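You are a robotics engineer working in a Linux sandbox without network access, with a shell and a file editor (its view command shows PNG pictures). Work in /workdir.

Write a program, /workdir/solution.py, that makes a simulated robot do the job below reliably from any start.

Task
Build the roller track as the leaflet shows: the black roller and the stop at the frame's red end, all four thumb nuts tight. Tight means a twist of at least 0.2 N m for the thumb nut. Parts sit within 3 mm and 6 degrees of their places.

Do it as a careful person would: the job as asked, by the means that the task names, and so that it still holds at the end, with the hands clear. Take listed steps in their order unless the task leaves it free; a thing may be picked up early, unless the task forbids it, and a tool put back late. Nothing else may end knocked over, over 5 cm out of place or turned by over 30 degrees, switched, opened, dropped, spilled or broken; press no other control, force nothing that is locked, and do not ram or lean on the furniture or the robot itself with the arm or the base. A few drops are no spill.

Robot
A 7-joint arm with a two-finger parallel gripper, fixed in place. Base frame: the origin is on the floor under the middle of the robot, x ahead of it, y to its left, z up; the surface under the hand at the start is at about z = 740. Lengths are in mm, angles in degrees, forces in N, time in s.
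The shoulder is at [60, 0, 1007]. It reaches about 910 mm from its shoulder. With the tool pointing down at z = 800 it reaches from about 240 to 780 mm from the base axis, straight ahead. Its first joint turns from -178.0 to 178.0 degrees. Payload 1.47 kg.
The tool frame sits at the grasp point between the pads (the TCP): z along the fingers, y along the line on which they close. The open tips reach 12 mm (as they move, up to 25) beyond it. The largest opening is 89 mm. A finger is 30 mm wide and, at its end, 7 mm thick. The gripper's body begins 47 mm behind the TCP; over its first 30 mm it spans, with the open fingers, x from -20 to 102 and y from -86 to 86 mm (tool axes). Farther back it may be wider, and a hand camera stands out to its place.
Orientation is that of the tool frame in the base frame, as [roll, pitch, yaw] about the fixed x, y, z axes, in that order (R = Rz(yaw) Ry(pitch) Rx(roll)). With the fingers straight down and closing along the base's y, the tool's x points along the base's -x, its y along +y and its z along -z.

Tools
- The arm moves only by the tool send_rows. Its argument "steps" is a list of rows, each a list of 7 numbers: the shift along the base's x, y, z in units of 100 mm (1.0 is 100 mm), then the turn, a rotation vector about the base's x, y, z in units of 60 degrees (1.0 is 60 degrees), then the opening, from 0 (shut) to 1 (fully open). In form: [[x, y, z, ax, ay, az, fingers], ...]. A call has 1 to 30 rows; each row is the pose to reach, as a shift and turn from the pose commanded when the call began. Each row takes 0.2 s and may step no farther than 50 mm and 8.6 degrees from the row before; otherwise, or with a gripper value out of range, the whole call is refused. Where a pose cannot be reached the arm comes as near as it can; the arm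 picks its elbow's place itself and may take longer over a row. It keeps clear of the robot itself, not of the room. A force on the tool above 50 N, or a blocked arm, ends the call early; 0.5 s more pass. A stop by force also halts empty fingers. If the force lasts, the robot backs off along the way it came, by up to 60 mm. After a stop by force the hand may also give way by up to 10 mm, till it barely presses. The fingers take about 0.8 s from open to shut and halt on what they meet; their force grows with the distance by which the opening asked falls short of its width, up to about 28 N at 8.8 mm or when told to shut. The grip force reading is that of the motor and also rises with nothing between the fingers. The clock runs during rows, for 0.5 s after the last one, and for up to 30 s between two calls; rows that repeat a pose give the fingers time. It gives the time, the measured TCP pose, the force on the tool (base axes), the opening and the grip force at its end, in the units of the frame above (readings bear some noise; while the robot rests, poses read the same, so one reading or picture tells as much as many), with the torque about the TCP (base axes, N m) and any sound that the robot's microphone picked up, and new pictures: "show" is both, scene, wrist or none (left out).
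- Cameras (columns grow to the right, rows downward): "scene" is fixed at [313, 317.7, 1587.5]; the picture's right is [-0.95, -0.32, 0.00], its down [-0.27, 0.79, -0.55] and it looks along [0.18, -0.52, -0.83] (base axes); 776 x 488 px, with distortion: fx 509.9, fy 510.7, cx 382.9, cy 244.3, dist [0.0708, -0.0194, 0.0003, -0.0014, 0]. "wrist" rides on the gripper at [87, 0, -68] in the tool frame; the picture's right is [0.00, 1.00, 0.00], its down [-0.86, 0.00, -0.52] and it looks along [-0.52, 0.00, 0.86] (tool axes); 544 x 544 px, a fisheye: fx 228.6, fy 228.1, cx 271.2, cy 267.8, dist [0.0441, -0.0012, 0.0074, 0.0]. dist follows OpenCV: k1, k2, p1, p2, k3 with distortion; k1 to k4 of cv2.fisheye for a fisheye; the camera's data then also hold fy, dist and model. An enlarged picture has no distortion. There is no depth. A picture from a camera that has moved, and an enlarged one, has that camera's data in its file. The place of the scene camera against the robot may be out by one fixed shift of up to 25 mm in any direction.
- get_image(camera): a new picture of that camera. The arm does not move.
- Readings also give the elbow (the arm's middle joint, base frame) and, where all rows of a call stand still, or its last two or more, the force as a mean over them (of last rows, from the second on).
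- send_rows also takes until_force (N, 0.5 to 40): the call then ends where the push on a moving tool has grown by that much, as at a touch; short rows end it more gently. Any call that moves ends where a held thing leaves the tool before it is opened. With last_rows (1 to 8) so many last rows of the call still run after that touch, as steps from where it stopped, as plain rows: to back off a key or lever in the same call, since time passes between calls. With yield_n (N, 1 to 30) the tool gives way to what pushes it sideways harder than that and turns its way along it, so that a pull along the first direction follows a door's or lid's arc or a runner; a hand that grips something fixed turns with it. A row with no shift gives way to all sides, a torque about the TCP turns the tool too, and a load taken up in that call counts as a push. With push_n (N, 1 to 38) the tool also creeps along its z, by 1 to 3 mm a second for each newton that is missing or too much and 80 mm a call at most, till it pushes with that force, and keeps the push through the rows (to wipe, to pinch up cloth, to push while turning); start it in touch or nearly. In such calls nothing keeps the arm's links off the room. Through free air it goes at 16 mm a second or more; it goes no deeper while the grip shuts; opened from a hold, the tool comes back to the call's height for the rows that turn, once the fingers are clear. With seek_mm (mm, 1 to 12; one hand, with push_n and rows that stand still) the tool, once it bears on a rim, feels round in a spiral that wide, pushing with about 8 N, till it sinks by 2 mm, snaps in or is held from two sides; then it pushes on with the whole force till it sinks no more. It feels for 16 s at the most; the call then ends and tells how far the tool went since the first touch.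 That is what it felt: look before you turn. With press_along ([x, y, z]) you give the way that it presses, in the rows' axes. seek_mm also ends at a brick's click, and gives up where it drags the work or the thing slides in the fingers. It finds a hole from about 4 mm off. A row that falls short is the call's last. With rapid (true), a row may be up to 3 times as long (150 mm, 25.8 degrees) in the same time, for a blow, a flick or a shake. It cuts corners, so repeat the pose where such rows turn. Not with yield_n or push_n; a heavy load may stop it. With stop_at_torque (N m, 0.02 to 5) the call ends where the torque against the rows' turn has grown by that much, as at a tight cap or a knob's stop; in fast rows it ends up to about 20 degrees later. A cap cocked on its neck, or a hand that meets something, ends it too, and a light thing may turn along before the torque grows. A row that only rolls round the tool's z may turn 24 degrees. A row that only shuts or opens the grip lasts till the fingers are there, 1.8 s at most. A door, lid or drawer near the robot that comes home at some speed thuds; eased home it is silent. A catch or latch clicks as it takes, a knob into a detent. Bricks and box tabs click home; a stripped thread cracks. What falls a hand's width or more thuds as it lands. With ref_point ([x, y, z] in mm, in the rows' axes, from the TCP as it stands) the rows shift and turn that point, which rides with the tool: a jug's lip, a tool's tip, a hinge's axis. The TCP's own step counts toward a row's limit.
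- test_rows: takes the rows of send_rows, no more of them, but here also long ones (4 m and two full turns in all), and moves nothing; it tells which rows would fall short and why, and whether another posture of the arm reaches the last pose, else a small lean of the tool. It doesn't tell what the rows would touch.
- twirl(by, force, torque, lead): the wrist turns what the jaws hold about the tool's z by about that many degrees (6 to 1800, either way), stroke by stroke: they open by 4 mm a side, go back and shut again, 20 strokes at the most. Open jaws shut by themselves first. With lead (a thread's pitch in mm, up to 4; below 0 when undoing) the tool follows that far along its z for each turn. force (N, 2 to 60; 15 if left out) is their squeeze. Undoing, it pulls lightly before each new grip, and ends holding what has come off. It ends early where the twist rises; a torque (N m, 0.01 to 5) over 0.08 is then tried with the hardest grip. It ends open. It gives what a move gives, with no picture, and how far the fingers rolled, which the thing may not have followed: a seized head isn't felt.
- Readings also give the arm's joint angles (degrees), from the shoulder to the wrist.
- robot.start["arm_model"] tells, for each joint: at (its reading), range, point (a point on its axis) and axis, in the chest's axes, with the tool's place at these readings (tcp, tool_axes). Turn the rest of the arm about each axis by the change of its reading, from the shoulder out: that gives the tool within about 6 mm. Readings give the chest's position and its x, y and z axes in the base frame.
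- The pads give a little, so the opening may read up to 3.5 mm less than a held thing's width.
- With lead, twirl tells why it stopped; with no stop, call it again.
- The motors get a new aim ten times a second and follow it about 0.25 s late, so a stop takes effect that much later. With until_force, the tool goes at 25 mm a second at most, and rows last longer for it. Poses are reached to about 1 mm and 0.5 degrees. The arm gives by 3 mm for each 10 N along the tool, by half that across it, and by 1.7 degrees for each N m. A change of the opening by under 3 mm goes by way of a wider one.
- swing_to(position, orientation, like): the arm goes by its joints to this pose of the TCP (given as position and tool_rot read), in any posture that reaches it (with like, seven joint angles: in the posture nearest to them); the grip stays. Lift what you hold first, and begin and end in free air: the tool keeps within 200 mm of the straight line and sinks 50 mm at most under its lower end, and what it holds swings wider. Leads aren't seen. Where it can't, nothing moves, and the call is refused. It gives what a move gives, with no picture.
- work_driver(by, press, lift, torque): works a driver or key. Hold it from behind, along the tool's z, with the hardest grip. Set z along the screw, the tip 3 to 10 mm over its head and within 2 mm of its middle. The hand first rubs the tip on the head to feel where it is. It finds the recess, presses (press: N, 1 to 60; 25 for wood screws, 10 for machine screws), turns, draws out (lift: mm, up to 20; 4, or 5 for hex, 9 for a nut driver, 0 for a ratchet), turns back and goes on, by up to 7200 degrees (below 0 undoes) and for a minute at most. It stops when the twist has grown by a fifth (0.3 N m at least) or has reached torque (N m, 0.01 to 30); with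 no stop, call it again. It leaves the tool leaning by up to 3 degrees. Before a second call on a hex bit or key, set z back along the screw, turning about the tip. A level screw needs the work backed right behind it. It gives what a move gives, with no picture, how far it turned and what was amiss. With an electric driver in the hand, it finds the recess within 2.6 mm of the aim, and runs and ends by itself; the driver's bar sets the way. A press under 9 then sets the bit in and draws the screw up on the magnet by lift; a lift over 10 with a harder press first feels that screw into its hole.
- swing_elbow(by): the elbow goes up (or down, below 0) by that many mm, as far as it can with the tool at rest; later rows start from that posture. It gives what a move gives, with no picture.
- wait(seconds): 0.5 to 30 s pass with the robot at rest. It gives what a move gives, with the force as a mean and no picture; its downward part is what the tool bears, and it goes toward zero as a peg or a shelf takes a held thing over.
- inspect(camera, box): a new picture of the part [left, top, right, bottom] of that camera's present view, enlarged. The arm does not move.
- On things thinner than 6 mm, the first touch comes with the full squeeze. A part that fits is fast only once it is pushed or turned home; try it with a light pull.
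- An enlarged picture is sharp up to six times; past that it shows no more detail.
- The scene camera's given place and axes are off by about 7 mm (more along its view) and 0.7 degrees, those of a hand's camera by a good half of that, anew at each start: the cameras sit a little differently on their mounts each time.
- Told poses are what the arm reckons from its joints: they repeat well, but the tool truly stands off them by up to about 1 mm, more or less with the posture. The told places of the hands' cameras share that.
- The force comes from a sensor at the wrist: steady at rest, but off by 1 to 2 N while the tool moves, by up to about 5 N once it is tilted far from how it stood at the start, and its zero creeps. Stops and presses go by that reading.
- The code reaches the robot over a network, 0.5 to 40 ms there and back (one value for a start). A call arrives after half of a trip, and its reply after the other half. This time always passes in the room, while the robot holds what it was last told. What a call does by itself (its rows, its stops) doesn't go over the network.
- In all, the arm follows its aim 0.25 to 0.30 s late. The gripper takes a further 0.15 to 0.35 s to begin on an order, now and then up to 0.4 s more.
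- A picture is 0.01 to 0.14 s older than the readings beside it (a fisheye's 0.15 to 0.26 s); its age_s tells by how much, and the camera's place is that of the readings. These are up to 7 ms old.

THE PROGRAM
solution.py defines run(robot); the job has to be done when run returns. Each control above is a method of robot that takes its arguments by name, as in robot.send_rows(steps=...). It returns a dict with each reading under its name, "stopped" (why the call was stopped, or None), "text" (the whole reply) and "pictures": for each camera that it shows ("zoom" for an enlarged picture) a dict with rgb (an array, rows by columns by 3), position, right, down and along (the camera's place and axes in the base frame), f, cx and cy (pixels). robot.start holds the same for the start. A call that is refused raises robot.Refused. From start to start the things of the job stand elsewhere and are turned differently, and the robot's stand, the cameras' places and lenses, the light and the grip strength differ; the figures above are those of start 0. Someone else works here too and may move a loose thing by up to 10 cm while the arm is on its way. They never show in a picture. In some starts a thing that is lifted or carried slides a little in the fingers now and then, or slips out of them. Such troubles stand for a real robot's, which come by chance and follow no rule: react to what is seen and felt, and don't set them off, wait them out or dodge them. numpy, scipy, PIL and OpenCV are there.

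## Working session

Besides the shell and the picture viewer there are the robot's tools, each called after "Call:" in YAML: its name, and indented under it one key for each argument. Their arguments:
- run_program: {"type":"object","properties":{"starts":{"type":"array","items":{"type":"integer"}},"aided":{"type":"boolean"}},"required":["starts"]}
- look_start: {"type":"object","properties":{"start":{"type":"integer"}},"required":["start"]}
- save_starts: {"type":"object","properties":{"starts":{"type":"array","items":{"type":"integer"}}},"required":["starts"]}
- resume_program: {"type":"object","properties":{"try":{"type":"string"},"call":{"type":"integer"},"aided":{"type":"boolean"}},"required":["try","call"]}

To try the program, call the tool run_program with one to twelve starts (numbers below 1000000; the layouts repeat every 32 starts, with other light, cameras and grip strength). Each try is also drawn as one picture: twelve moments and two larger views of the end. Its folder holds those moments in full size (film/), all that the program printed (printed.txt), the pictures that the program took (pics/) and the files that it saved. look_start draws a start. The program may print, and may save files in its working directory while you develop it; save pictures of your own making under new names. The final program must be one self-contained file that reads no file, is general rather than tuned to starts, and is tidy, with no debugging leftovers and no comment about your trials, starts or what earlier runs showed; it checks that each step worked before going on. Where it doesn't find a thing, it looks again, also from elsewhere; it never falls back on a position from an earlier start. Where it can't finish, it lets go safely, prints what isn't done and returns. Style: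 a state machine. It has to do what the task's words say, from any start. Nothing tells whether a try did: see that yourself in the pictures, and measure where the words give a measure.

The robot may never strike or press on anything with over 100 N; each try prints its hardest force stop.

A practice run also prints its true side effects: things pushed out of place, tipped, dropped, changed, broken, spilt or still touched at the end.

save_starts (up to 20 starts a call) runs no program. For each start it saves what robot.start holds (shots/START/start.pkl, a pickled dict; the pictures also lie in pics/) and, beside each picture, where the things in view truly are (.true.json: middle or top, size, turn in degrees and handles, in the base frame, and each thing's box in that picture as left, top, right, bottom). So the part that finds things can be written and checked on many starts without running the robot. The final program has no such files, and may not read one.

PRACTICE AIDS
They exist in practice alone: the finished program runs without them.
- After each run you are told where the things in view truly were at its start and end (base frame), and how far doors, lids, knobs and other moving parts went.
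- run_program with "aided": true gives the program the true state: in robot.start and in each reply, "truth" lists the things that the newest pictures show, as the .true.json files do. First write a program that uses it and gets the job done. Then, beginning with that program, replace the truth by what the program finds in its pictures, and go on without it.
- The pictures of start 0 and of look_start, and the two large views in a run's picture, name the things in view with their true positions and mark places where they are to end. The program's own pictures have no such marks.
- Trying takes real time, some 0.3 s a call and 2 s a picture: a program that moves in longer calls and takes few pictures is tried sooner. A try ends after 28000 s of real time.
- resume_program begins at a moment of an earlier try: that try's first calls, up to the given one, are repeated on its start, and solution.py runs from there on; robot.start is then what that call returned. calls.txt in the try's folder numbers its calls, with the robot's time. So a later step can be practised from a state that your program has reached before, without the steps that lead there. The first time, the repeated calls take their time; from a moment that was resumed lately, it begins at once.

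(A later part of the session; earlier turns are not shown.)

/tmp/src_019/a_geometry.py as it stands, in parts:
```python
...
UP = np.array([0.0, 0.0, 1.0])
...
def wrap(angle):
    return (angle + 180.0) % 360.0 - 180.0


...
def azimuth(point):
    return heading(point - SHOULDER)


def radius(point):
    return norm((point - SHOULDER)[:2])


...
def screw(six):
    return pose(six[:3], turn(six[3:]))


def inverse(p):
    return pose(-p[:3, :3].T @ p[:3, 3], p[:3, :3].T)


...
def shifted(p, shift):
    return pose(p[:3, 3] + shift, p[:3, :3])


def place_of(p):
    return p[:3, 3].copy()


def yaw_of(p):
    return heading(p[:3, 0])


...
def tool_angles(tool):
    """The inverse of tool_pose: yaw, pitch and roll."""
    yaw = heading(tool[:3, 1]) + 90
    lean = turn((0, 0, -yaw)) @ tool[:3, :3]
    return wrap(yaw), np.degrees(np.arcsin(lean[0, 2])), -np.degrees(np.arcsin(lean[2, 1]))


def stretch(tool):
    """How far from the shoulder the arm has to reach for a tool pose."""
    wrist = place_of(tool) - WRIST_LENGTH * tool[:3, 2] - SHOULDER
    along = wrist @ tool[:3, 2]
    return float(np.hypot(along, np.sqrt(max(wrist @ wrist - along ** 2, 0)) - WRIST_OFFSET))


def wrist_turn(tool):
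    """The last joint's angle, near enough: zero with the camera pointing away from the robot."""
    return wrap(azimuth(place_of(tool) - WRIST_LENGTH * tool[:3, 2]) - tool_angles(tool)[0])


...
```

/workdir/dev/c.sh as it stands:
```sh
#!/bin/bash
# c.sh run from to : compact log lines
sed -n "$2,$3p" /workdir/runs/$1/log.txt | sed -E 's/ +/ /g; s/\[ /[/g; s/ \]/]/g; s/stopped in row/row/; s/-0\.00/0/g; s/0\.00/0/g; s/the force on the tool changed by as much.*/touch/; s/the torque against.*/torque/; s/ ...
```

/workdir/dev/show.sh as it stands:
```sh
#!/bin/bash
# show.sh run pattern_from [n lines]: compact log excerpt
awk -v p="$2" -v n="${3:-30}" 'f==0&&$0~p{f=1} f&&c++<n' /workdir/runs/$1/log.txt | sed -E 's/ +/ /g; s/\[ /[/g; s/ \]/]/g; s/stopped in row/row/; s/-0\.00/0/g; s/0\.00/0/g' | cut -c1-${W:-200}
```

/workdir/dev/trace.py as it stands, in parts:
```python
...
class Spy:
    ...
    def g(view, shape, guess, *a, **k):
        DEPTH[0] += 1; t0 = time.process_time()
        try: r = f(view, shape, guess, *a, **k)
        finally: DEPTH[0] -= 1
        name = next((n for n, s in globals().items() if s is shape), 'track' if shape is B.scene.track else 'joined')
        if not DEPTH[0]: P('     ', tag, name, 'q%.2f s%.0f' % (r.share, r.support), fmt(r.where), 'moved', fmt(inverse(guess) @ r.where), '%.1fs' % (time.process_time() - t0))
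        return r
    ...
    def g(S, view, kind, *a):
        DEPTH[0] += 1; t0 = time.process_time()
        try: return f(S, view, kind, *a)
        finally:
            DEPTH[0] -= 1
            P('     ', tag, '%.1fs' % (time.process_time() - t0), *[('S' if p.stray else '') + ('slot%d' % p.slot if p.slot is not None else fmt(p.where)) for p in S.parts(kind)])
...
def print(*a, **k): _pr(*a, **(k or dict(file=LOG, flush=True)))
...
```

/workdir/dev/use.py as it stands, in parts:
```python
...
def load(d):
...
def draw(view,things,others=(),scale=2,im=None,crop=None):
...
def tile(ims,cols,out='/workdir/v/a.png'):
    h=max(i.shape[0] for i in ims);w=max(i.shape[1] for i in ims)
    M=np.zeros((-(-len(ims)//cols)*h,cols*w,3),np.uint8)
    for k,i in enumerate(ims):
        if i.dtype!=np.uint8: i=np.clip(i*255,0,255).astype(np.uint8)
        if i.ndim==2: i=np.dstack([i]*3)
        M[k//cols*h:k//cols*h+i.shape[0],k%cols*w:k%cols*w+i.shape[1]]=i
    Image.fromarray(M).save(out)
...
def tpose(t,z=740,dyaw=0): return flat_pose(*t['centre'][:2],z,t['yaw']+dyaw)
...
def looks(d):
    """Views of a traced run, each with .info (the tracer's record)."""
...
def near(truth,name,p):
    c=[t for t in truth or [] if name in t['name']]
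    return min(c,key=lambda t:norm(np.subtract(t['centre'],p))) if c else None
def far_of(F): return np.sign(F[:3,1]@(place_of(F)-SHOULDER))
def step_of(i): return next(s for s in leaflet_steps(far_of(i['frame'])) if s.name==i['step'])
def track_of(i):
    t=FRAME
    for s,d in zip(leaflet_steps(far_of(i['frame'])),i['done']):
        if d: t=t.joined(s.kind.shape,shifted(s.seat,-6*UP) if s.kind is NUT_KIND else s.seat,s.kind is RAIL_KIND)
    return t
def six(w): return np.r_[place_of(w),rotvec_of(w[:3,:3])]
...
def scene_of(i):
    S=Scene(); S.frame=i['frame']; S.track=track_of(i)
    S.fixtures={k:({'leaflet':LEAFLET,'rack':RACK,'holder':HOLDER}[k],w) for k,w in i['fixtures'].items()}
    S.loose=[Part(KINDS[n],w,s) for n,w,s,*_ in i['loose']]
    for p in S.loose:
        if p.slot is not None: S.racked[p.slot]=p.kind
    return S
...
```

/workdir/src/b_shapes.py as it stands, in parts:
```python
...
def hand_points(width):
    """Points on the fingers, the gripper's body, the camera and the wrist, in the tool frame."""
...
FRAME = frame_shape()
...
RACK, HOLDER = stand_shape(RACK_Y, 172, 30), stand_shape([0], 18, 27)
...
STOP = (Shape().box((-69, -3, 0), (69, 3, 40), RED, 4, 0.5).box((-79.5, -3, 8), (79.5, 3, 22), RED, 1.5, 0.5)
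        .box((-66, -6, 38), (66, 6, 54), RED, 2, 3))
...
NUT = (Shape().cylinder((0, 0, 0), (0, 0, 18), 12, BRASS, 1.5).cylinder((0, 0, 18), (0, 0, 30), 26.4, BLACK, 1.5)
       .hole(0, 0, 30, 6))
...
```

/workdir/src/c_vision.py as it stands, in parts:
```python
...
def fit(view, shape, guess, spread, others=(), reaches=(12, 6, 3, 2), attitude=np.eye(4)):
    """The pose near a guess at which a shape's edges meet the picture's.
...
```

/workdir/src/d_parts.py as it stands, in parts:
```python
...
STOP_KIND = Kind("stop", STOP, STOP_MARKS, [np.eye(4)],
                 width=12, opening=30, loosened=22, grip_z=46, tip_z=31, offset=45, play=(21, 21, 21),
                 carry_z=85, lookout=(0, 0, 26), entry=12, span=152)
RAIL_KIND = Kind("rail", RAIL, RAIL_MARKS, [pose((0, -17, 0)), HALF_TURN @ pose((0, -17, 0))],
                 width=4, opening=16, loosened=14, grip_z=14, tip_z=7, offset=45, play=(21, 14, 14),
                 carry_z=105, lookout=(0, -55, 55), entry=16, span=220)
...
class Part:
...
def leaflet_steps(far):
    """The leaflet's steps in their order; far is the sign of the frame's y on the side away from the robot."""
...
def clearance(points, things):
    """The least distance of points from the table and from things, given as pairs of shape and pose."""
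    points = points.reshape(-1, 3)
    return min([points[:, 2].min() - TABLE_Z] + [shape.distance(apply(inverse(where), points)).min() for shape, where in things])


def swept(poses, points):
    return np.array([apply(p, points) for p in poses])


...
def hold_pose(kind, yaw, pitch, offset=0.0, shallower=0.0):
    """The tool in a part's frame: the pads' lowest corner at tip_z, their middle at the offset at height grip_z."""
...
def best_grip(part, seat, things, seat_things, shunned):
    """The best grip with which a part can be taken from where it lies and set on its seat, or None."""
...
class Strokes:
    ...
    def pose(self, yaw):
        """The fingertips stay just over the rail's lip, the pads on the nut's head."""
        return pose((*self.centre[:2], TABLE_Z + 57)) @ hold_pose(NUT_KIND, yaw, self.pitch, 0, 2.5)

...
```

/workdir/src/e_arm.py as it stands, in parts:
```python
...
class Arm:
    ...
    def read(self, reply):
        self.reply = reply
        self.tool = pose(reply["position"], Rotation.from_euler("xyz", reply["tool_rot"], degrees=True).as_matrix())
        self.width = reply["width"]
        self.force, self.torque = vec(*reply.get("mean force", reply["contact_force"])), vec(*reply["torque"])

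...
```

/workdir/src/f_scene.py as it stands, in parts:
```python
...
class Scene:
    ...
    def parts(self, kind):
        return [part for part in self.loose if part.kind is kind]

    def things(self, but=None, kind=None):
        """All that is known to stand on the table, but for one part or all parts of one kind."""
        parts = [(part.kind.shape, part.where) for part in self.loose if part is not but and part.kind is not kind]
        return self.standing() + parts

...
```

```bash
cd /workdir; dev/c.sh 020_start23 38 58; echo; dev/c.sh 020_start23 700 730; echo; dev/c.sh 020_start4 578 592; echo;  dev/c.sh 020_start12 555 590
```

```text
 fit FRAME q0.90 s222 (701.3 208.1 740.4 | -0.05 -0.03 -47.39) moved (1.4 -0.1 0.4 | -0.05 -0.03 0.05) 0.1s
== insert | steel roller in slot 1 held (-0.4 -0.1 13.9 | 180 -1.17 0.02)
 #25 t46.2 n2 [597. 321.4 810.8] [42.6 1.2 0.] e [0.2 0.3 -0.5] F [0.1 0. -1.3] T [0.02 -0.02 -0.01] w 27.5 27.6 S547 
 #26 t49.4 n13 yield_n=2 until_for=12 [597.7 321.7 793.4] [42.6 0.9 -0.1] e [0.8 0.5 7.1] F [-2. -1.6 8.] T [-0.03 0.05 0.03] w 27.5 28.0 S548 STOP short 
== release | steel roller in slot 1 held (-0.4 -0.1 13.9 | 180 -1.17 0.02)
 #27 t51.4 n1 [597.7 321.7 793.3] [42.6 0.9 -0.1] e [0. 0. 7.] F [-0. -0. 0.2] T [-0.01 0.03 0.] w 32.8 0.1 S548 STOP short 
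== check | steel roller in slot 1 
 #28 t53.4 n5 [633.3 279.9 848.5] [42.6 0.7 -0.] e [-0.8 -0.7 -6.8] F [0.1 -0.1 0.] T [-0.01 0.02 -0.01] w 32.8 0.1 S566 STOP short 
!! SETBACK the arm fell short
Setback at steel roller in slot 1: the arm fell short.
== recover | steel roller in slot 1 
 #29 t54.1 n1 [633.3 280. 848.6] [42.6 0.7 -0.] e [0. 0.1 0.1] F [0. 0.1 -0.] T [-0.02 0.03 -0.01] w 32.8 0.0 S566 
 #30 t55.3 n3 [632.8 279.8 898.3] [42.6 0.7 -0.] e [-0.5 -0.1 -0.2] F [0. 0. -0.1] T [-0.01 -0.01 0.01] w 32.8 0.0 S575 
== check | steel roller in slot 1 
 #31 t57.2 n5 [633.9 280.9 855.5] [42.5 1.2 0.1] e [-0.2 0.3 0.2] F [0.1 -0. 0.] T [-0.01 0.03 0.] w 32.8 0.0 S566 
 #32 LOOK 9
 fit FRAME q0.91 s310 (700.3 208.2 739.6 | -0.19 -0.03 -47.35) moved (-0.7 -0.6 -0.4 | -0.19 -0.03 0.03) 0.1s
 fit STEEL_ROLLER q0.47 s14 (598.3 321.6 780.5 | -0.03 0.19 42.65) moved (1.7 -1.4 -0.0 | 0 0 0) 0.0s
 fit STEEL_ROLLER q0.55 s28 (597.1 322.6 786.4 | -0.04 4.72 42.61) moved (1.4 0.0 -0.0 | 0 0 -0.03) 0.0s
 fit STEEL_ROLLER q0.26 s-9 (597.7 322.5 786.6 | -0.01 -4.33 42.37) moved (1.8 -0.4 -0.0 | 0 0.01 -0.28) 0.0s
 fit STEEL_ROLLER q0.43 s12 (599.3 322.8 792.5 | -0.03 0.20 42.26) moved (3.2 -1.3 -0.0 | 0 0.01 -0.38) 0.0s

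 #467 t821.2 n4 [647.7 46.8 809.6] [49.7 0. -0.2] e [0.1 0.2 0.7] F [0. 0.5 -0.2] T [-0.06 0.01 0.02] w 26.5 27.8 S515 
== align | nut near rail at the plain end held (0.0 0.0 38.9 | 180 0 0)
 #468 t823.7 n8 [533.2 203.4 868.8] [28.1 0.2 -0.2] e [-0.4 0. -0.1] F [-0. 0.4 -0.6] T [-0.04 0.01 0.01] w 26.5 28.2 S451 
 #469 LOOK 51
 held NUT q0.90 s62 (533.7 203.8 829.9 | -0.20 -0.20 28.10) moved (0.5 0.3 -0.0 | 0 0 0) 0.0s
 fit track q0.60 s64 (692.9 206.0 726.1 | 0.33 -0.11 -46.93) moved (-3.4 -7.6 -13.9 | 0.33 -0.11 0.15) 0.1s
 #470 t825.5 n3 [524.5 199.7 854.2] [28.1 0.2 -0.2] e [-0.2 0.2 0.1] F [0.2 0.2 -0.8] T [-0.02 0.01 0.01] w 26.5 27.7 S439 
 #471 LOOK 52
 held NUT q0.78 s49 (525.4 200.5 815.3 | -0.21 -0.20 28.10) moved (0.6 0.1 -0.0 | 0 0 0) 0.1s
 fit track q0.83 s109 (693.7 207.0 726.2 | 0.30 -0.07 -46.83) moved (-0.2 1.3 -13.8 | 0.30 -0.07 0.10) 0.1s
== insert | nut near rail at the plain end held (-1.1 -0.4 38.9 | -179.99 0 0)
 #472 t827.0 n2 [549. 221.2 843.7] [28.2 0.6 -0.1] e [1.8 0.8 9.2] F [-4.3 0.5 15.] T [-0.01 0.07 0.02] w 26.5 27.3 S466 STOP short 
!! SETBACK the arm fell short
Setback at nut near rail at the plain end: the arm fell short.
== recover | nut near rail at the plain end held (-1.1 -0.4 38.9 | -179.99 0 0)
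 #473 t828.8 n6 yield_n=2 until_for=7 [549.8 220.5 856.1] [28.1 0.1 -0.2] e [0.8 -0.7 -9.6] F [-0.1 0.1 -0.5] T [0. 0.02 0.01] w 26.5 27.6 S471 STOP short 
== align | nut near rail at the plain end held (-1.1 -0.4 38.9 | -179.99 0 0)
 #474 t830.3 n3 [526. 200.2 880.9] [28.2 0.1 0.3] e [0.2 0. -0.] F [-0.1 0.3 -0.4] T [-0.04 -0.01 0.01] w 26.5 27.3 S447 
 #475 LOOK 53
 held NUT q0.75 s46 (525.1 200.1 842.0 | 0.30 -0.10 28.20) moved (-2.0 -0.3 0.0 | 0 0 0) 0.1s
 fit track q0.85 s116 (695.2 207.2 727.6 | 0.26 -0.05 -46.84) moved (0.9 1.2 -12.4 | 0.26 -0.05 -0.01) 0.1s
 #476 t831.7 n1 [528.2 201.2 868.4] [28.2 0.7 0.2] e [-0.2 -0.1 0.6] F [0.2 0.3 -0.5] T [-0.02 0.01 0.01] w 26.5 27.5 S444 
 #477 LOOK 54
 held NUT q0.75 s46 (528.2 201.5 829.5 | 0.20 -0.70 28.20) moved (0.6 0.1 -0.0 | 0 0 0) 0.1s
 fit track q0.82 s108 (693.5 207.4 725.7 | 0.31 -0.07 -46.82) moved (-1.4 -1.1 -14.3 | 0.31 -0.07 0.02) 0.1s
== insert | nut near rail at the plain end held (0.3 -0.2 38.9 | -180 0 0)
 #478 t833.2 n2 [550.3 222.3 843.1] [28.2 0.7 -0.2] e [2.2 0.6 9.1] F [-4. 0.3 14.1] T [0. 0.09 0.01] w 26.5 28.2 S467 STOP short 
!! SETBACK the arm fell short
Setback at nut near rail at the plain end: the arm fell short.
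== recover | nut near rail at the plain end held (0.3 -0.2 38.9 | -180 0 0)
 #479 t835.0 n6 yield_n=2 until_for=7 [550.3 220.9 856.5] [28.1 0.3 -0.1] e [0. -1.4 -8.6] F [-0.1 0. -0.4] T [0.01 0. 0.01] w 26.5 28.0 S470 STOP short 

 #371 t694.4 n1 [364.9 -454. 779.5] [-56.1 0.1 -0.] e [-0.2 0.2 0.6] F [0.1 0.2 0.4] T [-0.02 0. 0.03] w 27.1 28.2 S471 
 #372 t695.5 n3 [365.1 -454.3 809.5] [-56.1 0.2 0.1] e [0. -0.1 0.6] F [0.3 0.2 0.2] T [-0.04 0.03 0.03] w 27.1 28.4 S473 
== align | nut near rail at the plain end held (0.0 0.0 38.9 | 180 0 0)
 #373 t698.4 n10 [416.7 -187.5 869.1] [-31. -0.1 0.1] e [-0.1 0.4 0.2] F [0.7 0. -0.3] T [0.02 0.05 0.05] w 27.1 27.7 S345 
 #374 LOOK 50
 held NUT q0.84 s55 (416.9 -187.8 830.2 | 0.10 0.10 -31.00) moved (0.4 -0.3 -0.0 | 0 0 0) 0.0s
 fit track q0.79 s96 (536.8 -296.5 729.5 | 0.21 -0.04 -91.00) moved (-3.3 -4.3 -10.5 | 0.21 -0.04 -0.07) 0.1s
 #375 t699.7 n1 [411.7 -184.1 858.] [-31. 0.4 -0.1] e [-0.4 -0.3 0.1] F [0.5 -0.1 0.] T [-0.02 0.03 0.05] w 27.1 27.9 S334 
 #376 LOOK 51
 held NUT q0.78 s49 (412.7 -184.9 819.1 | -0.10 -0.40 -31.00) moved (0.6 0.2 -0.0 | 0 0 0) 0.0s
 fit track q0.75 s84 (538.1 -296.5 731.9 | 0.16 -0.04 -91.00) moved (-0.0 1.3 -8.1 | 0.16 -0.04 0) 0.1s
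!! SETBACK the hand can't bring the part to its seat as it holds it
Setback at nut near rail at the plain end: the hand can't bring the part to its seat as it holds it.
== recover | nut near rail at the plain end held (-1.0 0.1 38.9 | -180 0 0)
 #377 t701.6 n6 yield_n=2 until_for=7 [411.7 -184.1 880.2] [-31. 0.4 -0.1] e [-0.2 -0.1 0.3] F [0. -0.1 0.1] T [0.01 0. 0.04] w 27.1 28.3 S341 

 #354 t656.4 n1 [258.9 -346.8 778.3] [-60.2 -0.1 0.1] e [0.2 0.2 -0.6] F [-0.4 0.5 -0.5] T [-0.07 -0.09 0.02] w 26.9 27.7 S325 
 #355 t657.8 n4 [259. -347.3 808.4] [-60.2 -0.1 0.] e [0.3 -0.3 -0.5] F [-0.2 0.6 -1.1] T [-0.07 -0.04 0.02] w 26.9 27.9 S328 
== align | nut near rail at the plain end held (0.0 0.0 38.9 | 180 0 0)
 #356 t660.9 n11 [372.8 -74.3 868.7] [-14.2 -0.3 0.1] e [0.3 0.3 -0.2] F [-0.2 0.6 -1.2] T [-0.08 -0.08 0.02] w 26.9 27.4 S270 
 #357 LOOK 48
 held NUT q0.55 s24 (371.3 -74.2 829.8 | 0.11 0.30 -14.20) moved (-1.2 -0.3 0.0 | 0.01 0 0) 0.1s
 fit track q0.84 s110 (492.0 -180.1 723.7 | 0.37 -0.08 -89.35) moved (-3.0 -7.9 -16.3 | 0.37 -0.08 -0.09) 0.1s
 #358 t662.6 n3 [365.2 -71.7 851.8] [-14.3 0.3 -0.2] e [-0. -0.4 0.1] F [0.1 0.4 -1.4] T [-0.09 -0.08 0.03] w 26.9 27.8 S253 
 #359 LOOK 49
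 held NUT q0.49 s17 (364.1 -71.9 812.9 | -0.18 -0.30 -14.30) moved (0.0 0.1 0.0 | 0.01 0 0) 0.1s
!! SETBACK the part is not to be seen in the fingers
Setback at nut near rail at the plain end: the part is not to be seen in the fingers.
== recover | nut near rail at the plain end held (1.2 0.3 38.9 | 179.99 0 0)
 #360 t664.5 n6 yield_n=2 until_for=7 [365.4 -71.9 873.6] [-14.3 0.2 -0.2] e [0.2 -0.4 -0.1] F [-0.4 0.4 -1.] T [-0.05 -0.08 0.02] w 26.9 27.5 S263 
== align | nut near rail at the plain end held (1.2 0.3 38.9 | 179.99 0 0)
 #361 t665.6 n1 [365.7 -72. 880.5] [-14.3 0. 0.1] e [-0.3 -0.5 -0.4] F [-0.4 0.5 -0.8] T [-0.06 -0.08 0.02] w 26.9 27.0 S267 
 #362 LOOK 50
 held NUT q0.57 s26 (364.8 -71.7 841.6 | 0.11 0 -14.30) moved (0.3 0.3 -0.0 | 0 0 0) 0.1s
 fit track q0.84 s113 (495.5 -180.5 727.7 | 0.24 -0.05 -89.37) moved (0.5 3.5 -12.3 | 0.24 -0.05 -0.02) 0.1s
 #363 t667.0 n1 [368.7 -71.3 868.2] [-14.3 0.4 -0.2] e [-0. 0.7 0.2] F [-0.2 0.7 -1.] T [-0.08 -0.08 0.03] w 26.9 28.0 S262 
 #364 LOOK 51
 held NUT q0.51 s20 (367.4 -71.4 829.3 | -0.18 -0.40 -14.30) moved (-0.6 -0.2 0.0 | 0.01 0 0) 0.1s
 fit track q0.87 s118 (493.7 -180.7 725.9 | 0.30 -0.07 -89.30) moved (0.2 -1.8 -14.1 | 0.30 -0.07 0.08) 0.1s
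== insert | nut near rail at the plain end held (1.5 0.3 38.9 | 179.98 0 0)
 #365 t668.5 n2 [400. -71.9 842.4] [-14.2 0.5 -0.1] e [2.6 -0. 8.2] F [-6.5 2.5 18.8] T [-0.07 0.06 0.02] w 26.4 27.5 S281 STOP short 
!! SETBACK the arm fell short
Setback at nut near rail at the plain end: the arm fell short.
== recover | nut near rail at the plain end held (1.5 0.3 38.9 | 179.98 0 0)
 #366 t670.2 n6 yield_n=2 until_for=7 [402.6 -73.4 855.9] [-14.2 1. 0.3] e [2.6 -1.5 -8.5] F [-0.6 0.6 -1.1] T [-0.07 -0.1 0.02] w 26.4 28.0 S286 STOP short 
== align | nut near rail at the plain end held (1.5 0.3 38.9 | 179.98 0 0)
 #367 t671.8 n3 [368.2 -72.9 892.7] [-14.8 0.2 -0.2] e [0.3 -0.6 -0.2] F [-1. 0.5 -0.7] T [-0.06 -0.06 0.02] w 26.4 27.8 S274 
 #368 LOOK 52
 held NUT q0.68 s38 (366.7 -72.9 855.7 | -0.17 -0.29 -14.80) moved (-0.0 0.0 1.9 | 0 -0.09 0) 0.1s
 fit track q0.72 s88 (496.4 -181.5 730.8 | 0.18 0.01 -89.61) moved (0.8 2.7 -9.2 | 0.18 0.01 -0.32) 0.1s
 #369 t673.1 n1 [370.7 -72.2 881.3] [-14.7 -0.2 0.1] e [-0.2 0.3 -0.1] F [-0.1 0.6 -1.] T [-0.09 -0.05 0.03] w 26.4 28.2 S272 
 #370 LOOK 53
```

```bash
cd /workdir; dev/c.sh 020_start10 18 30 | grep -v '#'; dev/c.sh 020_start10 232 262; cat > /tmp/t1.py <<'E'
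exec(open('/workdir/dev/use.py').read())
ims=[]
for d,k in (('020_start23',52),('020_start12',48),('020_start4',51),('020_start1',49)):
    v=looks(d)[k]; i=v.info; T=track_of(i)
    oth=[(NUT,v.tool@i['held'])] if i['held'] is not None else []
    f=fit(v,T,i['frame'],(20,20,.05,.02,.02,6),oth); print(i['state'],i['step'],f.share,f.support,six(f.where),near(i['truth'],'track frame',(0,0,0))['centre'])
    ims.append(draw(v,[(T,f.where)],oth,scale=1.5 and 2)[50:950,50:1038])
tile([cv2.resize(i,None,fx=.8,fy=.8,interpolation=cv2.INTER_AREA) for i in ims],2)
E
python3 /tmp/t1.py
```

```text
 fit FRAME q0.91 s484 (430.7 -366.4 739.8 | 0 -0.04 93.73) moved (0.1 -0.7 -0.2 | 0 -0.04 0) 0.1s
 parts 0.5s slot0 slot1 slot2 slot5 slot6
 parts 0.4s (387.0 -781.5 747.0 | 0 0 25.32)
 parts 3.4s (426.5 -638.3 740.0 | 0 0 -2.62) (406.6 -703.7 740.0 | 0 0 0.01)
 parts 0.1s (251.4 -400.5 740.0 | 0 0 -0.02) (271.5 -238.1 740.0 | 0 0 -0.03) (271.0 -333.1 740.0 | 0 0 -0.03) (235.4 -482.2 740.0 | 0 0 -0.01)
== approach | steel roller in slot 1 
 parts 0.4s slot0 slot1 slot2 slot3 slot5 slot6
== take | steel roller in slot 1 
 fit BLACK_ROLLER q0.44 s10 (424.5 -258.8 787.1 | 0.02 4.45 -176.49) moved (-1.7 1.9 -0.0 | 0 0 -0.21) 0.0s
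 fit BLACK_ROLLER q0.50 s12 (424.0 -258.1 786.9 | 0.04 -4.60 -176.29) moved (-1.2 1.2 -0.0 | 0 0 -0.01) 0.0s
 fit BLACK_ROLLER q0.17 s-15 (425.0 -259.0 793.0 | 0.04 -0.09 -176.87) moved (-2.1 2.1 -0.0 | 0 -0.01 -0.58) 0.0s
== approach | stop in slot 8 
!! SETBACK no part is in sight that the hand can take
Setback at stop in slot 8: no part is in sight that the hand can take.
== recover | stop in slot 8 
 #115 t199.9 n1 [425.9 -311.6 852.8] [3.7 -0.1 0.] e [0.1 0. -0.1] F [-0.1 0.5 0.] T [-0.11 -0.01 0.] w 21.6 0.0 S415 
 #116 t201.1 n3 [426. -311.4 903.1] [3.8 0. -0.1] e [0.2 0.2 0.2] F [0.1 0.5 -0.2] T [-0.06 0. -0.01] w 21.6 0.1 S429 
== hunt | stop in slot 8 
 #117 t203.6 n8 [388.1 -279.4 890.1] [-40.4 10.8 0.] e [0.3 -0.2 0.1] F [-0. 0.6 0.] T [-0.08 -0.03 -0.01] w 21.6 0.1 S329 
 #118 LOOK 30
 fit track q0.94 s412 (429.9 -366.6 739.7 | -0.02 -0.07 93.75) moved (0.1 -0.1 -0.3 | -0.02 -0.07 0.03) 0.1s
 parts 0.0s (387.0 -781.5 747.0 | 0 0 25.32)
 #119 t213.4 n4 [394.6 -331.9 889.6] [-44.5 14. 0.1] e [0.3 -0.3 -0.4] F [0.2 0.2 -0.4] T [-0.12 0. -0.03] w 21.6 0.1 S353 
 #120 LOOK 31
 fit track q0.95 s504 (430.0 -366.3 739.9 | -0.02 -0.06 93.73) moved (0.3 -0.2 -0.1 | -0.02 -0.06 -0.02) 0.1s
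 parts 0.0s (387.0 -781.5 747.0 | 0 0 25.32)
 #121 t222.7 n8 [294.1 -232.1 1130.] [-45. 25.1 0.2] e [-0.2 0.3 0.] F [-0. 1.4 -0.2] T [-0.15 0.02 -0.05] w 21.6 0.0 S351 
 #122 LOOK 32
 fit track q0.94 s554 (430.4 -366.2 739.8 | 0.04 0.03 93.70) moved (0.1 -0.4 -0.2 | 0.04 0.03 -0.03) 0.1s
 parts 0.0s (387.0 -781.5 747.0 | 0 0 25.32)
 #123 t232.8 n7 [457.6 -394.1 1129.9] [-44.6 25.1 -0.2] e [-0. 0.2 -0.1] F [0.9 0.4 0.1] T [-0.19 0.02 -0.07] w 21.6 0.0 S498 
 #124 LOOK 33
 fit track q0.91 s400 (430.5 -366.3 740.1 | 0.02 0.03 93.76) moved (-0.1 -0.1 0.1 | 0.02 0.03 0.06) 0.1s
 parts 0.2s (387.0 -781.5 747.0 | 0 0 25.32)
 #125 t243.2 n11 [384.8 -56.2 1130.2] [-9.9 25.1 -0.1] e [-0.4 -0.2 0.2] F [0.4 1.2 -0.4] T [-0.11 0.13 -0.06] w 21.6 0.0 S351 
 #126 LOOK 34
 fit track q0.96 s560 (430.2 -366.7 740.0 | 0.03 0.09 93.74) moved (-0.4 0.3 0.0 | 0.03 0.09 -0.01) 0.2s
 parts 0.0s (387.0 -781.5 747.0 | 0 0 25.32)
 #127 t254.2 n7 [612. -94.5 1130.2] [-9.9 25.1 0.2] e [0.1 0.5 0.2] F [1.4 0.4 -0.1] T [-0.09 0.09 -0.04] w 21.6 0.1 S498 
align thumb nut on the near rail at the plain end 0.35766423357664234 5.0 [696.77 207.19 740.     0.    -0.   -46.86] [703.0, 205.0, 773.0]
align thumb nut on the near rail at the plain end 0.8071428571428572 99.5 [ 500.44 -183.27  739.97    0.     -0.01  -89.27] [499.0, -185.0, 773.0]
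align thumb nut on the near rail at the plain end 0.6183206106870229 56.0 [ 541.18 -300.16  739.98   -0.     -0.01  -91.01] [542.0, -302.0, 773.0]
align thumb nut on the near rail at the plain end 0.40939597315436244 17.0 [ 493.09 -251.34  740.      0.     -0.    -92.6 ] [494.0, -252.0, 773.0]
```

View /workdir/v/a.png

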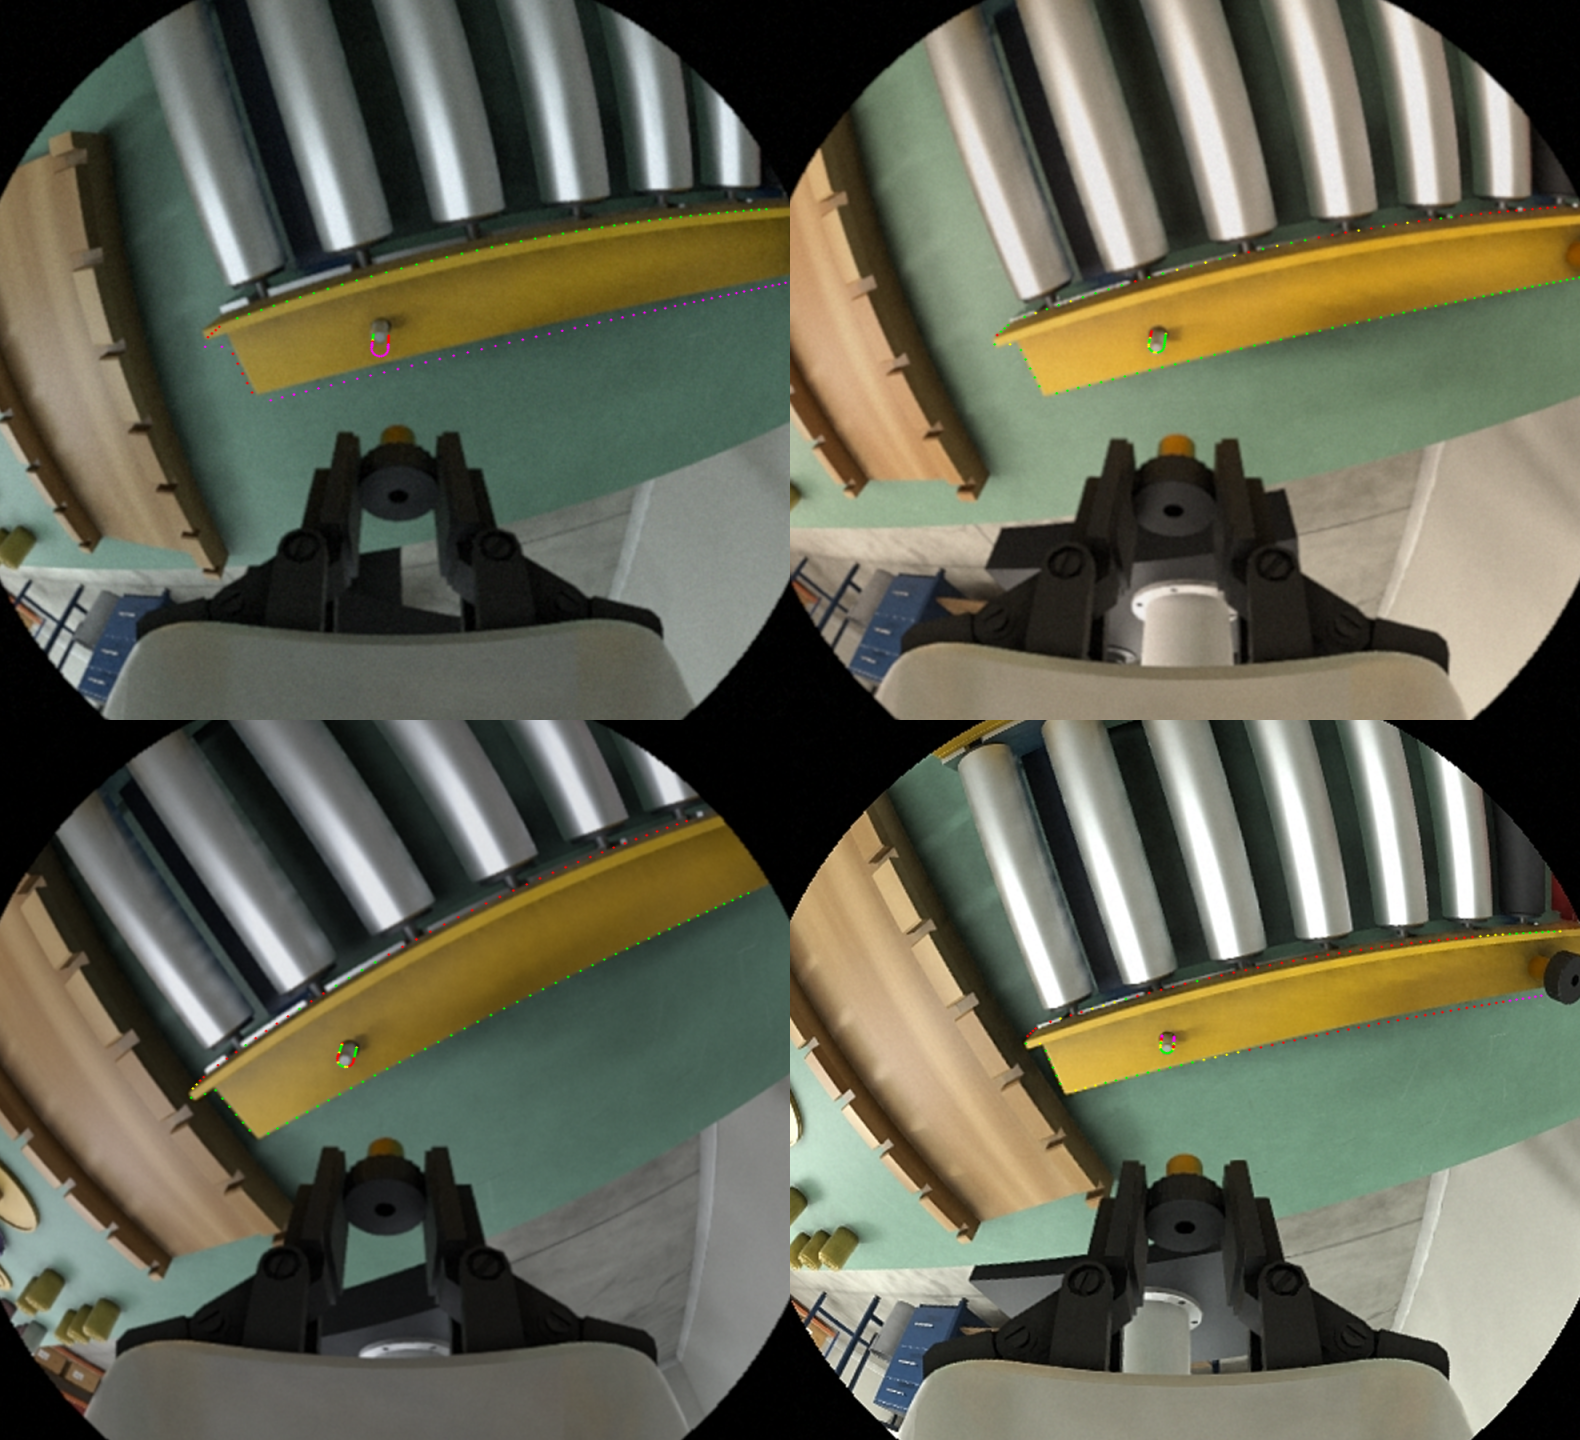

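```bash
cd /workdir; ls dev; ls shots | head -3; ls shots/0 shots/0/pics; cat > /tmp/t4.py <<'E'
exec(open('/workdir/dev/use.py').read())
v=looks('020_start10')[30]; i=v.info; S=scene_of(i); st=step_of(i); p=S.parts(STOP_KIND)[0]
seat=S.frame@st.seat
for roll in (24,28,32,36,40,44,48):
  for sg in (1,-1):
    best=[]
    for yaw,pitch,off in product((0,180),range(-40,41,5),np.linspace(-45,45,7)):
        hold=hold_pose(STOP_KIND,yaw,pitch,off); pv=pose((0,0,46)); lean=p.where@pv@screw((0,0,0,sg*roll,0,0))@inverse(pv); pick=lean@hold; up=lean[:3,2]
        s=max(stretch(pick),stretch(shifted(pick,30*up)))
        way=[shifted(pick,k*up) for k in (0,6,12,24,48)]
        room=clearance(swept(way,hand_points(30)),[(STOP,p.where),*S.things(p)])
        best.append((round(s),round(room,1),yaw,pitch,off,round(wrist_turn(pick))))
    b=min(best)
    if b[0]<700: print(sg*roll,b,min([x for x in best if x[1]>0.5],default=None))
E
python3 /tmp/t4.py
```

```text
_snap.py
build.sh
c.sh
ed.py
exp.py
held.py
layouts.py
lib0.py
lib1.py
lib2.py
mont.py
nuts.py
railerr.py
rect.py
show.sh
snap.py
sum.py
t1.py
t2.py
trace.py
truth.py
twist.py
use.py
x.py
0
1
10
shots/0:
pics
start.pkl

shots/0/pics:
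000_scene.json
000_scene.png
000_scene.true.json
000_wrist.json
000_wrist.png
000_wrist.true.json
-24 (672, np.float64(4.6), 0, -5, np.float64(15.0), -90) (672, np.float64(4.6), 0, -5, np.float64(15.0), -90)
-28 (659, np.float64(3.3), 0, -10, np.float64(0.0), -89) (659, np.float64(3.3), 0, -10, np.float64(0.0), -89)
-32 (647, np.float64(1.8), 0, -10, np.float64(-15.0), -91) (647, np.float64(1.8), 0, -10, np.float64(-15.0), -91)
-36 (636, np.float64(0.4), 0, -10, np.float64(0.0), -89) None
-40 (626, np.float64(-1.1), 0, -5, np.float64(0.0), -91) None
-44 (618, np.float64(-2.6), 0, -5, np.float64(15.0), -90) None
-48 (612, np.float64(-2.7), 0, -10, np.float64(15.0), -88) None
```

```bash
cd /workdir; cat > /tmp/t5.py <<'E'
exec(open('/workdir/dev/use.py').read())
STOP_KIND.opening=44
for s in range(32):
    T=[t for c in ('scene','wrist') for t in json.load(open(f'shots/{s}/pics/000_{c}.true.json'))] if 0 else None
    T=[]
    for c in ('scene','wrist'):
        j=json.load(open(f'shots/{s}/pics/000_{c}.true.json')); j=j if isinstance(j,list) else j.get('things',j)
        T+=[t for t in j if not any(u['centre']==t['centre'] for u in T)]
    F=next((t for t in T if 'track frame' in t['name']),None)
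    F=tpose(F)@pose((-3,0,0)); steps=leaflet_steps(far_of(F)); out=[]
    for t in T:
        if 'end stop' in t['name']:
            w=tpose(t,747,90); p=Part(STOP_KIND,w); g=best_grip(p,F@steps[7].seat,[(HOLDER,w@pose(-7*UP))],[(FRAME,F)],[])
            out.append('stop r%.0f a%.0f %s'%(radius(place_of(w)),abs(wrap(2*(yaw_of(w)-azimuth(place_of(w)))))/2,g and np.round(tool_angles(g.pick)[1:])))
        if 'guide rail' in t['name']:
            w=tpose(t)@pose((0,-17,0)); p=Part(RAIL_KIND,w); gs=[best_grip(p,F@st.seat,[],[(FRAME,F)],[]) for st in steps[8:10]]
            out.append('rail r%.0f %s'%(radius(place_of(w)),[g and np.round(tool_angles(g.pick)[1:]).astype(int).tolist() for g in gs]))
    print(s,'F r%.0f'%radius(place_of(F)),*out,sep=' | ')
E
python3 /tmp/t5.py
```

```text
0 | F r479 | stop r824 a42 [40. -0.] | rail r660 [[0, 0], [0, 0]] | rail r721 [[10, 0], [10, 0]]
1 | F r500 | stop r830 a35 [40. -0.] | rail r615 [[0, 0], [0, 0]] | rail r680 [[0, 0], [0, 0]]
2 | F r493 | stop r804 a63 [ 15. -20.] | rail r655 [[0, 0], [0, 0]] | rail r680 [[0, 0], [0, 0]]
3 | F r603 | stop r878 a60 [ 15. -36.] | rail r706 [[0, 0], [0, 0]] | rail r807 [[25, -12], [15, -20]]
4 | F r567 | stop r842 a88 [  0. -36.] | rail r704 [[0, 0], [0, 0]] | rail r762 [[15, -8], [0, 16]]
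5 | F r496 | stop r722 a50 [10. -0.] | rail r639 [[0, 0], [0, 0]] | rail r660 [[0, 0], [0, 0]]
6 | F r601 | stop r862 a28 [35. -0.] | rail r663 [[0, 0], [0, 0]] | rail r737 [[10, 0], [10, 0]]
7 | F r485 | stop r731 a58 [15. -0.] | rail r582 [[0, 0], [0, 0]] | rail r655 [[0, 0], [0, 0]]
8 | F r514 | stop r819 a47 [40. -4.] | rail r652 [[0, 0], [0, 0]] | rail r702 [[0, 0], [0, 0]]
9 | F r576 | stop r832 a37 [35. -0.] | rail r663 [[0, 0], [0, 0]] | rail r724 [[10, 0], [10, 0]]
10 | F r520 | stop r847 a88 [  0. -36.] | rail r735 [[15, 0], [0, 8]] | rail r783 [[10, -16], [0, 20]]
11 | F r613 | stop r807 a52 [30. -8.] | rail r841 [[15, -24], [15, -24]] | rail r736 [[10, 0], [10, 0]]
12 | F r475 | stop r806 a49 [40. -4.] | rail r591 [[0, 0], [0, 0]] | rail r642 [[0, 0], [0, 0]]
13 | F r575 | stop r830 a67 [ 10. -32.] | rail r710 [[5, 0], [0, 0]] | rail r748 [[20, 0], [20, 0]]
14 | F r490 | stop r843 a40 [40. -0.] | rail r670 [[0, 0], [0, 0]] | rail r712 [[5, 0], [5, 0]]
15 | F r571 | stop r705 a46 [ 5. -0.] | rail r696 [[0, 0], [0, 0]] | rail r689 [[0, 0], [0, 0]]
16 | F r512 | stop r742 a68 [ 5. -8.] | rail r628 [[0, 0], [0, 0]] | rail r685 [[0, 0], [0, 0]]
17 | F r600 | stop r813 a19 [30. -0.] | rail r658 [[0, 0], [0, 0]] | rail r733 [[10, 0], [10, 0]]
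18 | F r519 | stop r695 a46 [ 0. -0.] | rail r741 [[15, 0], [15, 0]] | rail r505 [[0, 0], [0, 0]]
19 | F r606 | stop r846 a63 [ 15. -36.] | rail r708 [[5, 0], [5, 0]] | rail r766 [[30, 0], [30, 0]]
20 | F r599 | stop r843 a61 [ 20. -32.] | rail r697 [[0, 0], [0, 0]] | rail r762 [[25, 0], [25, 0]]
21 | F r609 | stop r808 a79 [  0. -28.] | rail r710 [[5, 0], [5, 0]] | rail r744 [[15, 0], [15, 0]]
22 | F r565 | stop r768 a60 [ 10. -12.] | rail r661 [[0, 0], [0, 0]] | rail r689 [[0, 0], [0, 0]]
23 | F r673 | stop r831 a69 [ 15. -28.] | rail r776 [[30, 0], [30, 0]] | rail r797 [[40, 0], [35, -4]]
24 | F r560 | stop r853 a43 [40. -4.] | rail r656 [[0, 0], [0, 0]] | rail r721 [[10, 0], [10, 0]]
25 | F r575 | stop r726 a59 [ 5. -4.] | rail r667 [[0, 0], [0, 0]] | rail r689 [[0, 0], [0, 0]]
26 | F r531 | stop r773 a71 [  5. -16.] | rail r680 [[0, 0], [0, 0]] | rail r721 [[10, 0], [0, 4]]
27 | F r622 | stop r786 a42 [30. -0.] | rail r642 [[0, 0], [0, 0]] | rail r724 [[10, 0], [10, 0]]
28 | F r585 | stop r793 a28 [25. -0.] | rail r696 [[0, 0], [0, 0]] | rail r724 [[10, 0], [10, 0]]
29 | F r621 | stop r858 a70 [ 10. -36.] | rail r698 [[0, 0], [0, 0]] | rail r762 [[25, 0], [25, 0]]
30 | F r471 | stop r789 a59 [ 20. -12.] | rail r587 [[0, 0], [0, 0]] | rail r648 [[0, 0], [0, 0]]
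31 | F r559 | stop r806 a66 [ -0. -28.] | rail r682 [[0, 0], [0, 0]] | rail r727 [[10, 0], [10, 0]]
```

```bash
cd /workdir; for s in 3 4 13; do W=170 dev/show.sh 020_start$s '== take . stop' 10 | sed 's/ q \[.*//'; done; python3 - <<'E'
import pickle
for s in (3,4,13,23):
    L=pickle.load(open(f'/workdir/runs/020_start{s}/looks.pkl','rb')); last=None
    for k,l in enumerate(L):
        for t in l['truth'] or []:
            if 'holder' in t['name'] and (t['centre'],t['yaw'],t['tilt'])!=last: last=(t['centre'],t['yaw'],t['tilt']); print(s,k,last)
E
dev/c.sh 020_start14 244 275
```

```text
== take | stop in slot 8 
 #131 t226.5 n1 [741.8 475.6 835.4] [97.6 19.9 -32.] e [0.2 0.2 0.4] F [0.2 0.2 0.3] T [-0.02 -0.01 0.] w 29.7 0.0
 #132 t228.7 n8 until_for=8 [760.2 477.6 804.6] [97.5 19.9 -32.] e [-0.4 -0.2 0.1] F [-0.3 0. 0.6] T [-0.04 -0.01 -0.01] w 29.7 0.1
 #133 t230.0 n1 [760.7 477.7 806.] [96.9 20.1 -32.3] e [0.1 -0.1 1.5] F [-0. 0.4 1.8] T [0.03 -0.14 -0.05] w 12.0 27.6
 #134 t231.5 n4 [744.7 475.4 829.2] [97.1 19.9 -31.9] e [-0.1 -0.4 -0.7] F [-0.3 0.3 -0.1] T [-0.1 0. -0.04] w 12.0 28.2
== align | stop in slot 8 held (-49.9 0.0 59.6 | 180 -20 0)
 #135 t235.7 n16 [234.8 454.6 855.3] [91.1 20. -0.] e [0. 0.2 -0.3] F [0. 0.5 -0.4] T [-0.1 -0.02 -0.01] w 12.0 28.2
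 #136 LOOK 33
 held STOP q1.00 s94 (233.9 501.7 791.9 | 0 5.24 91.15) moved (-2.9 -0.0 -3.9 | 0 5.24 0.05) 0.1s
 fit track q0.92 s346 (387.0 507.7 740.3 | 0.05 -0.02 -178.70) moved (0.7 -0.2 0.3 | 0.05 -0.02 0.13) 0.1s
== take | stop in slot 8 
 #112 t194.6 n1 [455.2 -714.8 833.3] [27.8 4.8 -31.9] e [-0.1 0. 0.3] F [0.3 0.8 0.] T [-0.14 0.07 -0.09] w 29.7 0.1
 #113 t196.8 n8 until_for=8 [464.9 -731.5 802.8] [27.2 5. -32.2] e [0.7 0.3 0.4] F [0.6 1.3 0.6] T [-0.14 0.12 -0.14] w 29.7 0.1
 #114 t197.9 n1 [464.7 -731.5 802.9] [27.2 5. -32.2] e [0.5 0.3 0.5] F [0.2 1.4 1.1] T [-0.19 0.1 -0.13] w 11.9 28.0
 #115 t199.2 n4 [456.7 -717.5 827.1] [27.3 4.9 -31.9] e [-0.1 0.2 -0.8] F [-0.4 1.3 -0.1] T [-0.1 0.03 -0.06] w 11.9 27.7
== align | stop in slot 8 held (-16.0 0.0 57.1 | 180 -5.00 0)
 #116 t202.2 n10 [522.6 -453.1 853.1] [-1.2 4.8 -0.1] e [0.4 0.1 -0.] F [0.2 0.3 -0.9] T [-0.12 0.04 -0.01] w 11.9 27.9
 #117 LOOK 30
 held STOP q1.00 s62 (537.2 -453.3 795.9 | -0.11 0.20 -1.24) moved (-1.2 0.2 0.0 | -0.01 0 -0.03) 0.1s
 fit track q0.87 s265 (541.4 -299.8 740.4 | 0.02 0.02 -90.98) moved (0.3 0.6 0.4 | 0.02 0.02 0.01) 0.1s
== take | stop in slot 8 
 #112 t202.9 n1 [701.7 488.7 836.3] [104. 15. -28.1] e [-0.5 -0.6 0.1] F [0.8 -0.2 -0.1] T [0.05 0.05 0.04] w 29.6 0.1
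 #113 t205.9 n8 until_for=8 [718.9 493.2 803.9] [103.9 15. -28.1] e [0.3 -0.2 -0.6] F [0.5 -0.3 0.1] T [0.02 0.09 0.05] w 29.6 0.1
 #114 t207.3 n1 [719.7 493.6 807.] [103.9 15.2 -28.3] e [1.1 0.2 2.5] F [0.5 -0.1 1.5] T [0.04 -0.01 0.04] w 12.2 28.1
 #115 t209.4 n4 [704.9 490.7 830.7] [103.9 15. -28.1] e [-0. 0.7 -0.2] F [0.5 -0.3 -0.9] T [0.05 0.07 0.04] w 12.2 27.5
== align | stop in slot 8 held (-3.5 0.0 59.0 | 180 -15.00 0)
 #116 t212.0 n8 [483.2 511. 854.9] [92.5 15.1 0.4] e [0.4 0.5 -0.1] F [0.8 0. -0.8] T [0.04 0.06 0.01] w 12.2 27.5
 #117 LOOK 30
 held STOP q0.94 s50 (482.8 508.3 782.9 | 0.39 8.10 92.59) moved (-6.3 0.1 -13.1 | 0 8.20 0.03) 0.1s
 fit track q0.88 s322 (328.6 508.4 741.0 | 0.04 0.03 2.25) moved (-0.1 0.5 1.0 | 0.04 0.03 0.02) 0.1s
3 4 ([761.0, 528.0, 753.0], 7.0, 0)
3 36 ([772.0, 530.0, 753.0], 7.0, 0)
4 29 ([482.0, -729.0, 753.0], -62.0, 0)
4 32 ([488.0, -743.0, 753.0], -63.0, 0)
13 4 ([724.0, 498.0, 753.0], 14.0, 0)
13 30 ([736.0, 501.0, 753.0], 14.0, 0)
23 32 ([877.0, -153.0, 753.0], -32.0, 0)
23 33 ([887.0, -161.0, 753.0], -32.0, 0)
 parts 3.0s (434.3 -606.2 740.0 | 0 0 1.11) (470.8 -530.2 740.0 | 0 0 -1.02)
== take | far rail 
 #123 t218.3 n1 [471. -529.6 807.2] [-1. -0.2 -0.1] e [0.2 0.6 -0.5] F [0.1 -0.4 -0.5] T [0.04 0. 0.01] w 16.1 0.1 S596 
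 #124 t220.5 n8 until_for=8 [470.8 -530.1 771.7] [-1. 0.2 0.2] e [0. 0.1 -0.] F [-0.2 -0.2 -0.3] T [0.03 -0.01 0.02] w 16.1 0.0 S595 
 #125 t221.9 n1 [470.8 -530.1 771.9] [-1.1 0.2 0.2] e [0. 0.1 0.2] F [-0.2 -0. -0.1] T [0.01 0.01 -0.02] w 3.9 22.4 S595 
 #126 t223.1 n3 [470.3 -530.6 802.2] [-1. 0.2 0.1] e [-0.5 -0.4 0.5] F [0. -0.3 -2.4] T [0.03 0. 0.02] w 3.9 21.7 S596 
== align | far rail held (0.0 0.0 31.7 | 180 0 0)
 #127 t224.9 n15 [492.4 -456.7 876.9] [-24.9 0.5 0.2] e [-1.9 -192.1 0.2] F [2. 1.1 -0.3] T [-0.11 0.19 0.] w 0.0 18.6 S563 STOP row 7: the held thing left the tool; the commanded pose is now the meas
!! SETBACK row 7: the held thing left the tool; the commanded pose is now the measured one
Setback at far rail: row 7: the held thing left the tool; the commanded pose is now the measured one.
== recover | far rail held (0.0 0.0 31.7 | 180 0 0)
 #128 t226.1 n1 [489.6 -459. 876.7] [-25.1 0.3 -0.] e [-2.8 -2.3 -0.2] F [-0. -0.3 -0.2] T [0.01 0.01 0.01] w 14.0 0.1 S564 
 #129 t227.2 n3 [488.8 -459.3 926.8] [-25.1 0.4 0.] e [-3.6 -2.6 -0.1] F [0. -0.2 -0.4] T [0.03 0. 0.01] w 14.0 0.0 S575 
== hunt | far rail 
 #130 t229.6 n7 [454.9 -422.9 889.6] [-46.5 23. 0.] e [-3.1 -2.5 -0.4] F [-0.1 -0.3 -0.5] T [0.04 -0.02 0.] w 14.0 0.1 S420 
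 #131 LOOK 32
 fit track q0.91 s328 (474.0 -263.5 740.1 | -0.07 0.08 -92.60) moved (-0.2 -0.4 0.1 | -0.07 0.08 -0.05) 0.1s
 parts 3.5s (472.5 -535.5 740.0 | 0 0 -0.70) (433.9 -606.7 740.0 | 0 0 1.25)
== approach | far rail 
 #132 t239.1 n21 [472.1 -535.4 832.1] [179.4 0.3 -0.2] e [-0.4 0.1 0.4] F [0.1 -0.5 -0.6] T [0.02 -0.02 0.01] w 16.1 0.1 S605 
 #133 LOOK 33
 parts 3.2s (472.4 -534.8 740.0 | 0 0 -0.75) (433.7 -605.9 740.0 | 0 0 1.03)
== take | far rail 
 #134 t243.8 n1 [472.8 -534.3 807.7] [178.9 0.2 -0.] e [0.4 0.6 -0.] F [-0.2 -0.5 -0.7] T [0.04 -0.04 0.01] w 16.1 0.1 S602 
 #135 t246.0 n8 until_for=8 [472.1 -534.8 771.2] [179.4 -0.2 -0.3] e [-0.3 0. -0.5] F [0.1 -0.4 -0.2] T [0.08 0.03 0.] w 16.1 0.1 S600 
 #136 t247.4 n1 [472.1 -534.8 771.4] [179.3 -0.2 -0.2] e [-0.3 0. -0.3] F [-0.1 -0.2 -0.2] T [0.03 0.02 -0.04] w 3.9 22.3 S599 
 #137 t248.7 n4 [472.1 -535.3 801.6] [179.4 -0.2 -0.2] e [-0.3 -0.4 -0.1] F [0. -0.2 -2.5] T [0.02 0.01 0.01] w 3.9 21.7 S601 
== align | far rail held (-0.0 0.0 31.7 | 180 0 180)
 #139 t257.9 n38 [494.5 -264.5 876.4] [87.3 0.2 -0.2] e [0.5 -0.1 -0.3] F [-0.1 -0.2 -2.4] T [0.03 0.01 0.01] w 3.9 22.2 S448 
 #140 LOOK 34
 held RAIL q1.00 s78 (495.5 -264.4 844.7 | 0.24 0.20 -92.67) moved (-0.0 0.8 0.0 | 0.04 0 0.03) 0.1s
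 fit track q0.88 s406 (474.0 -263.3 740.4 | 0.20 0.13 -92.70) moved (-0.2 -0.0 0.4 | 0.20 0.13 -0.09) 0.1s
```

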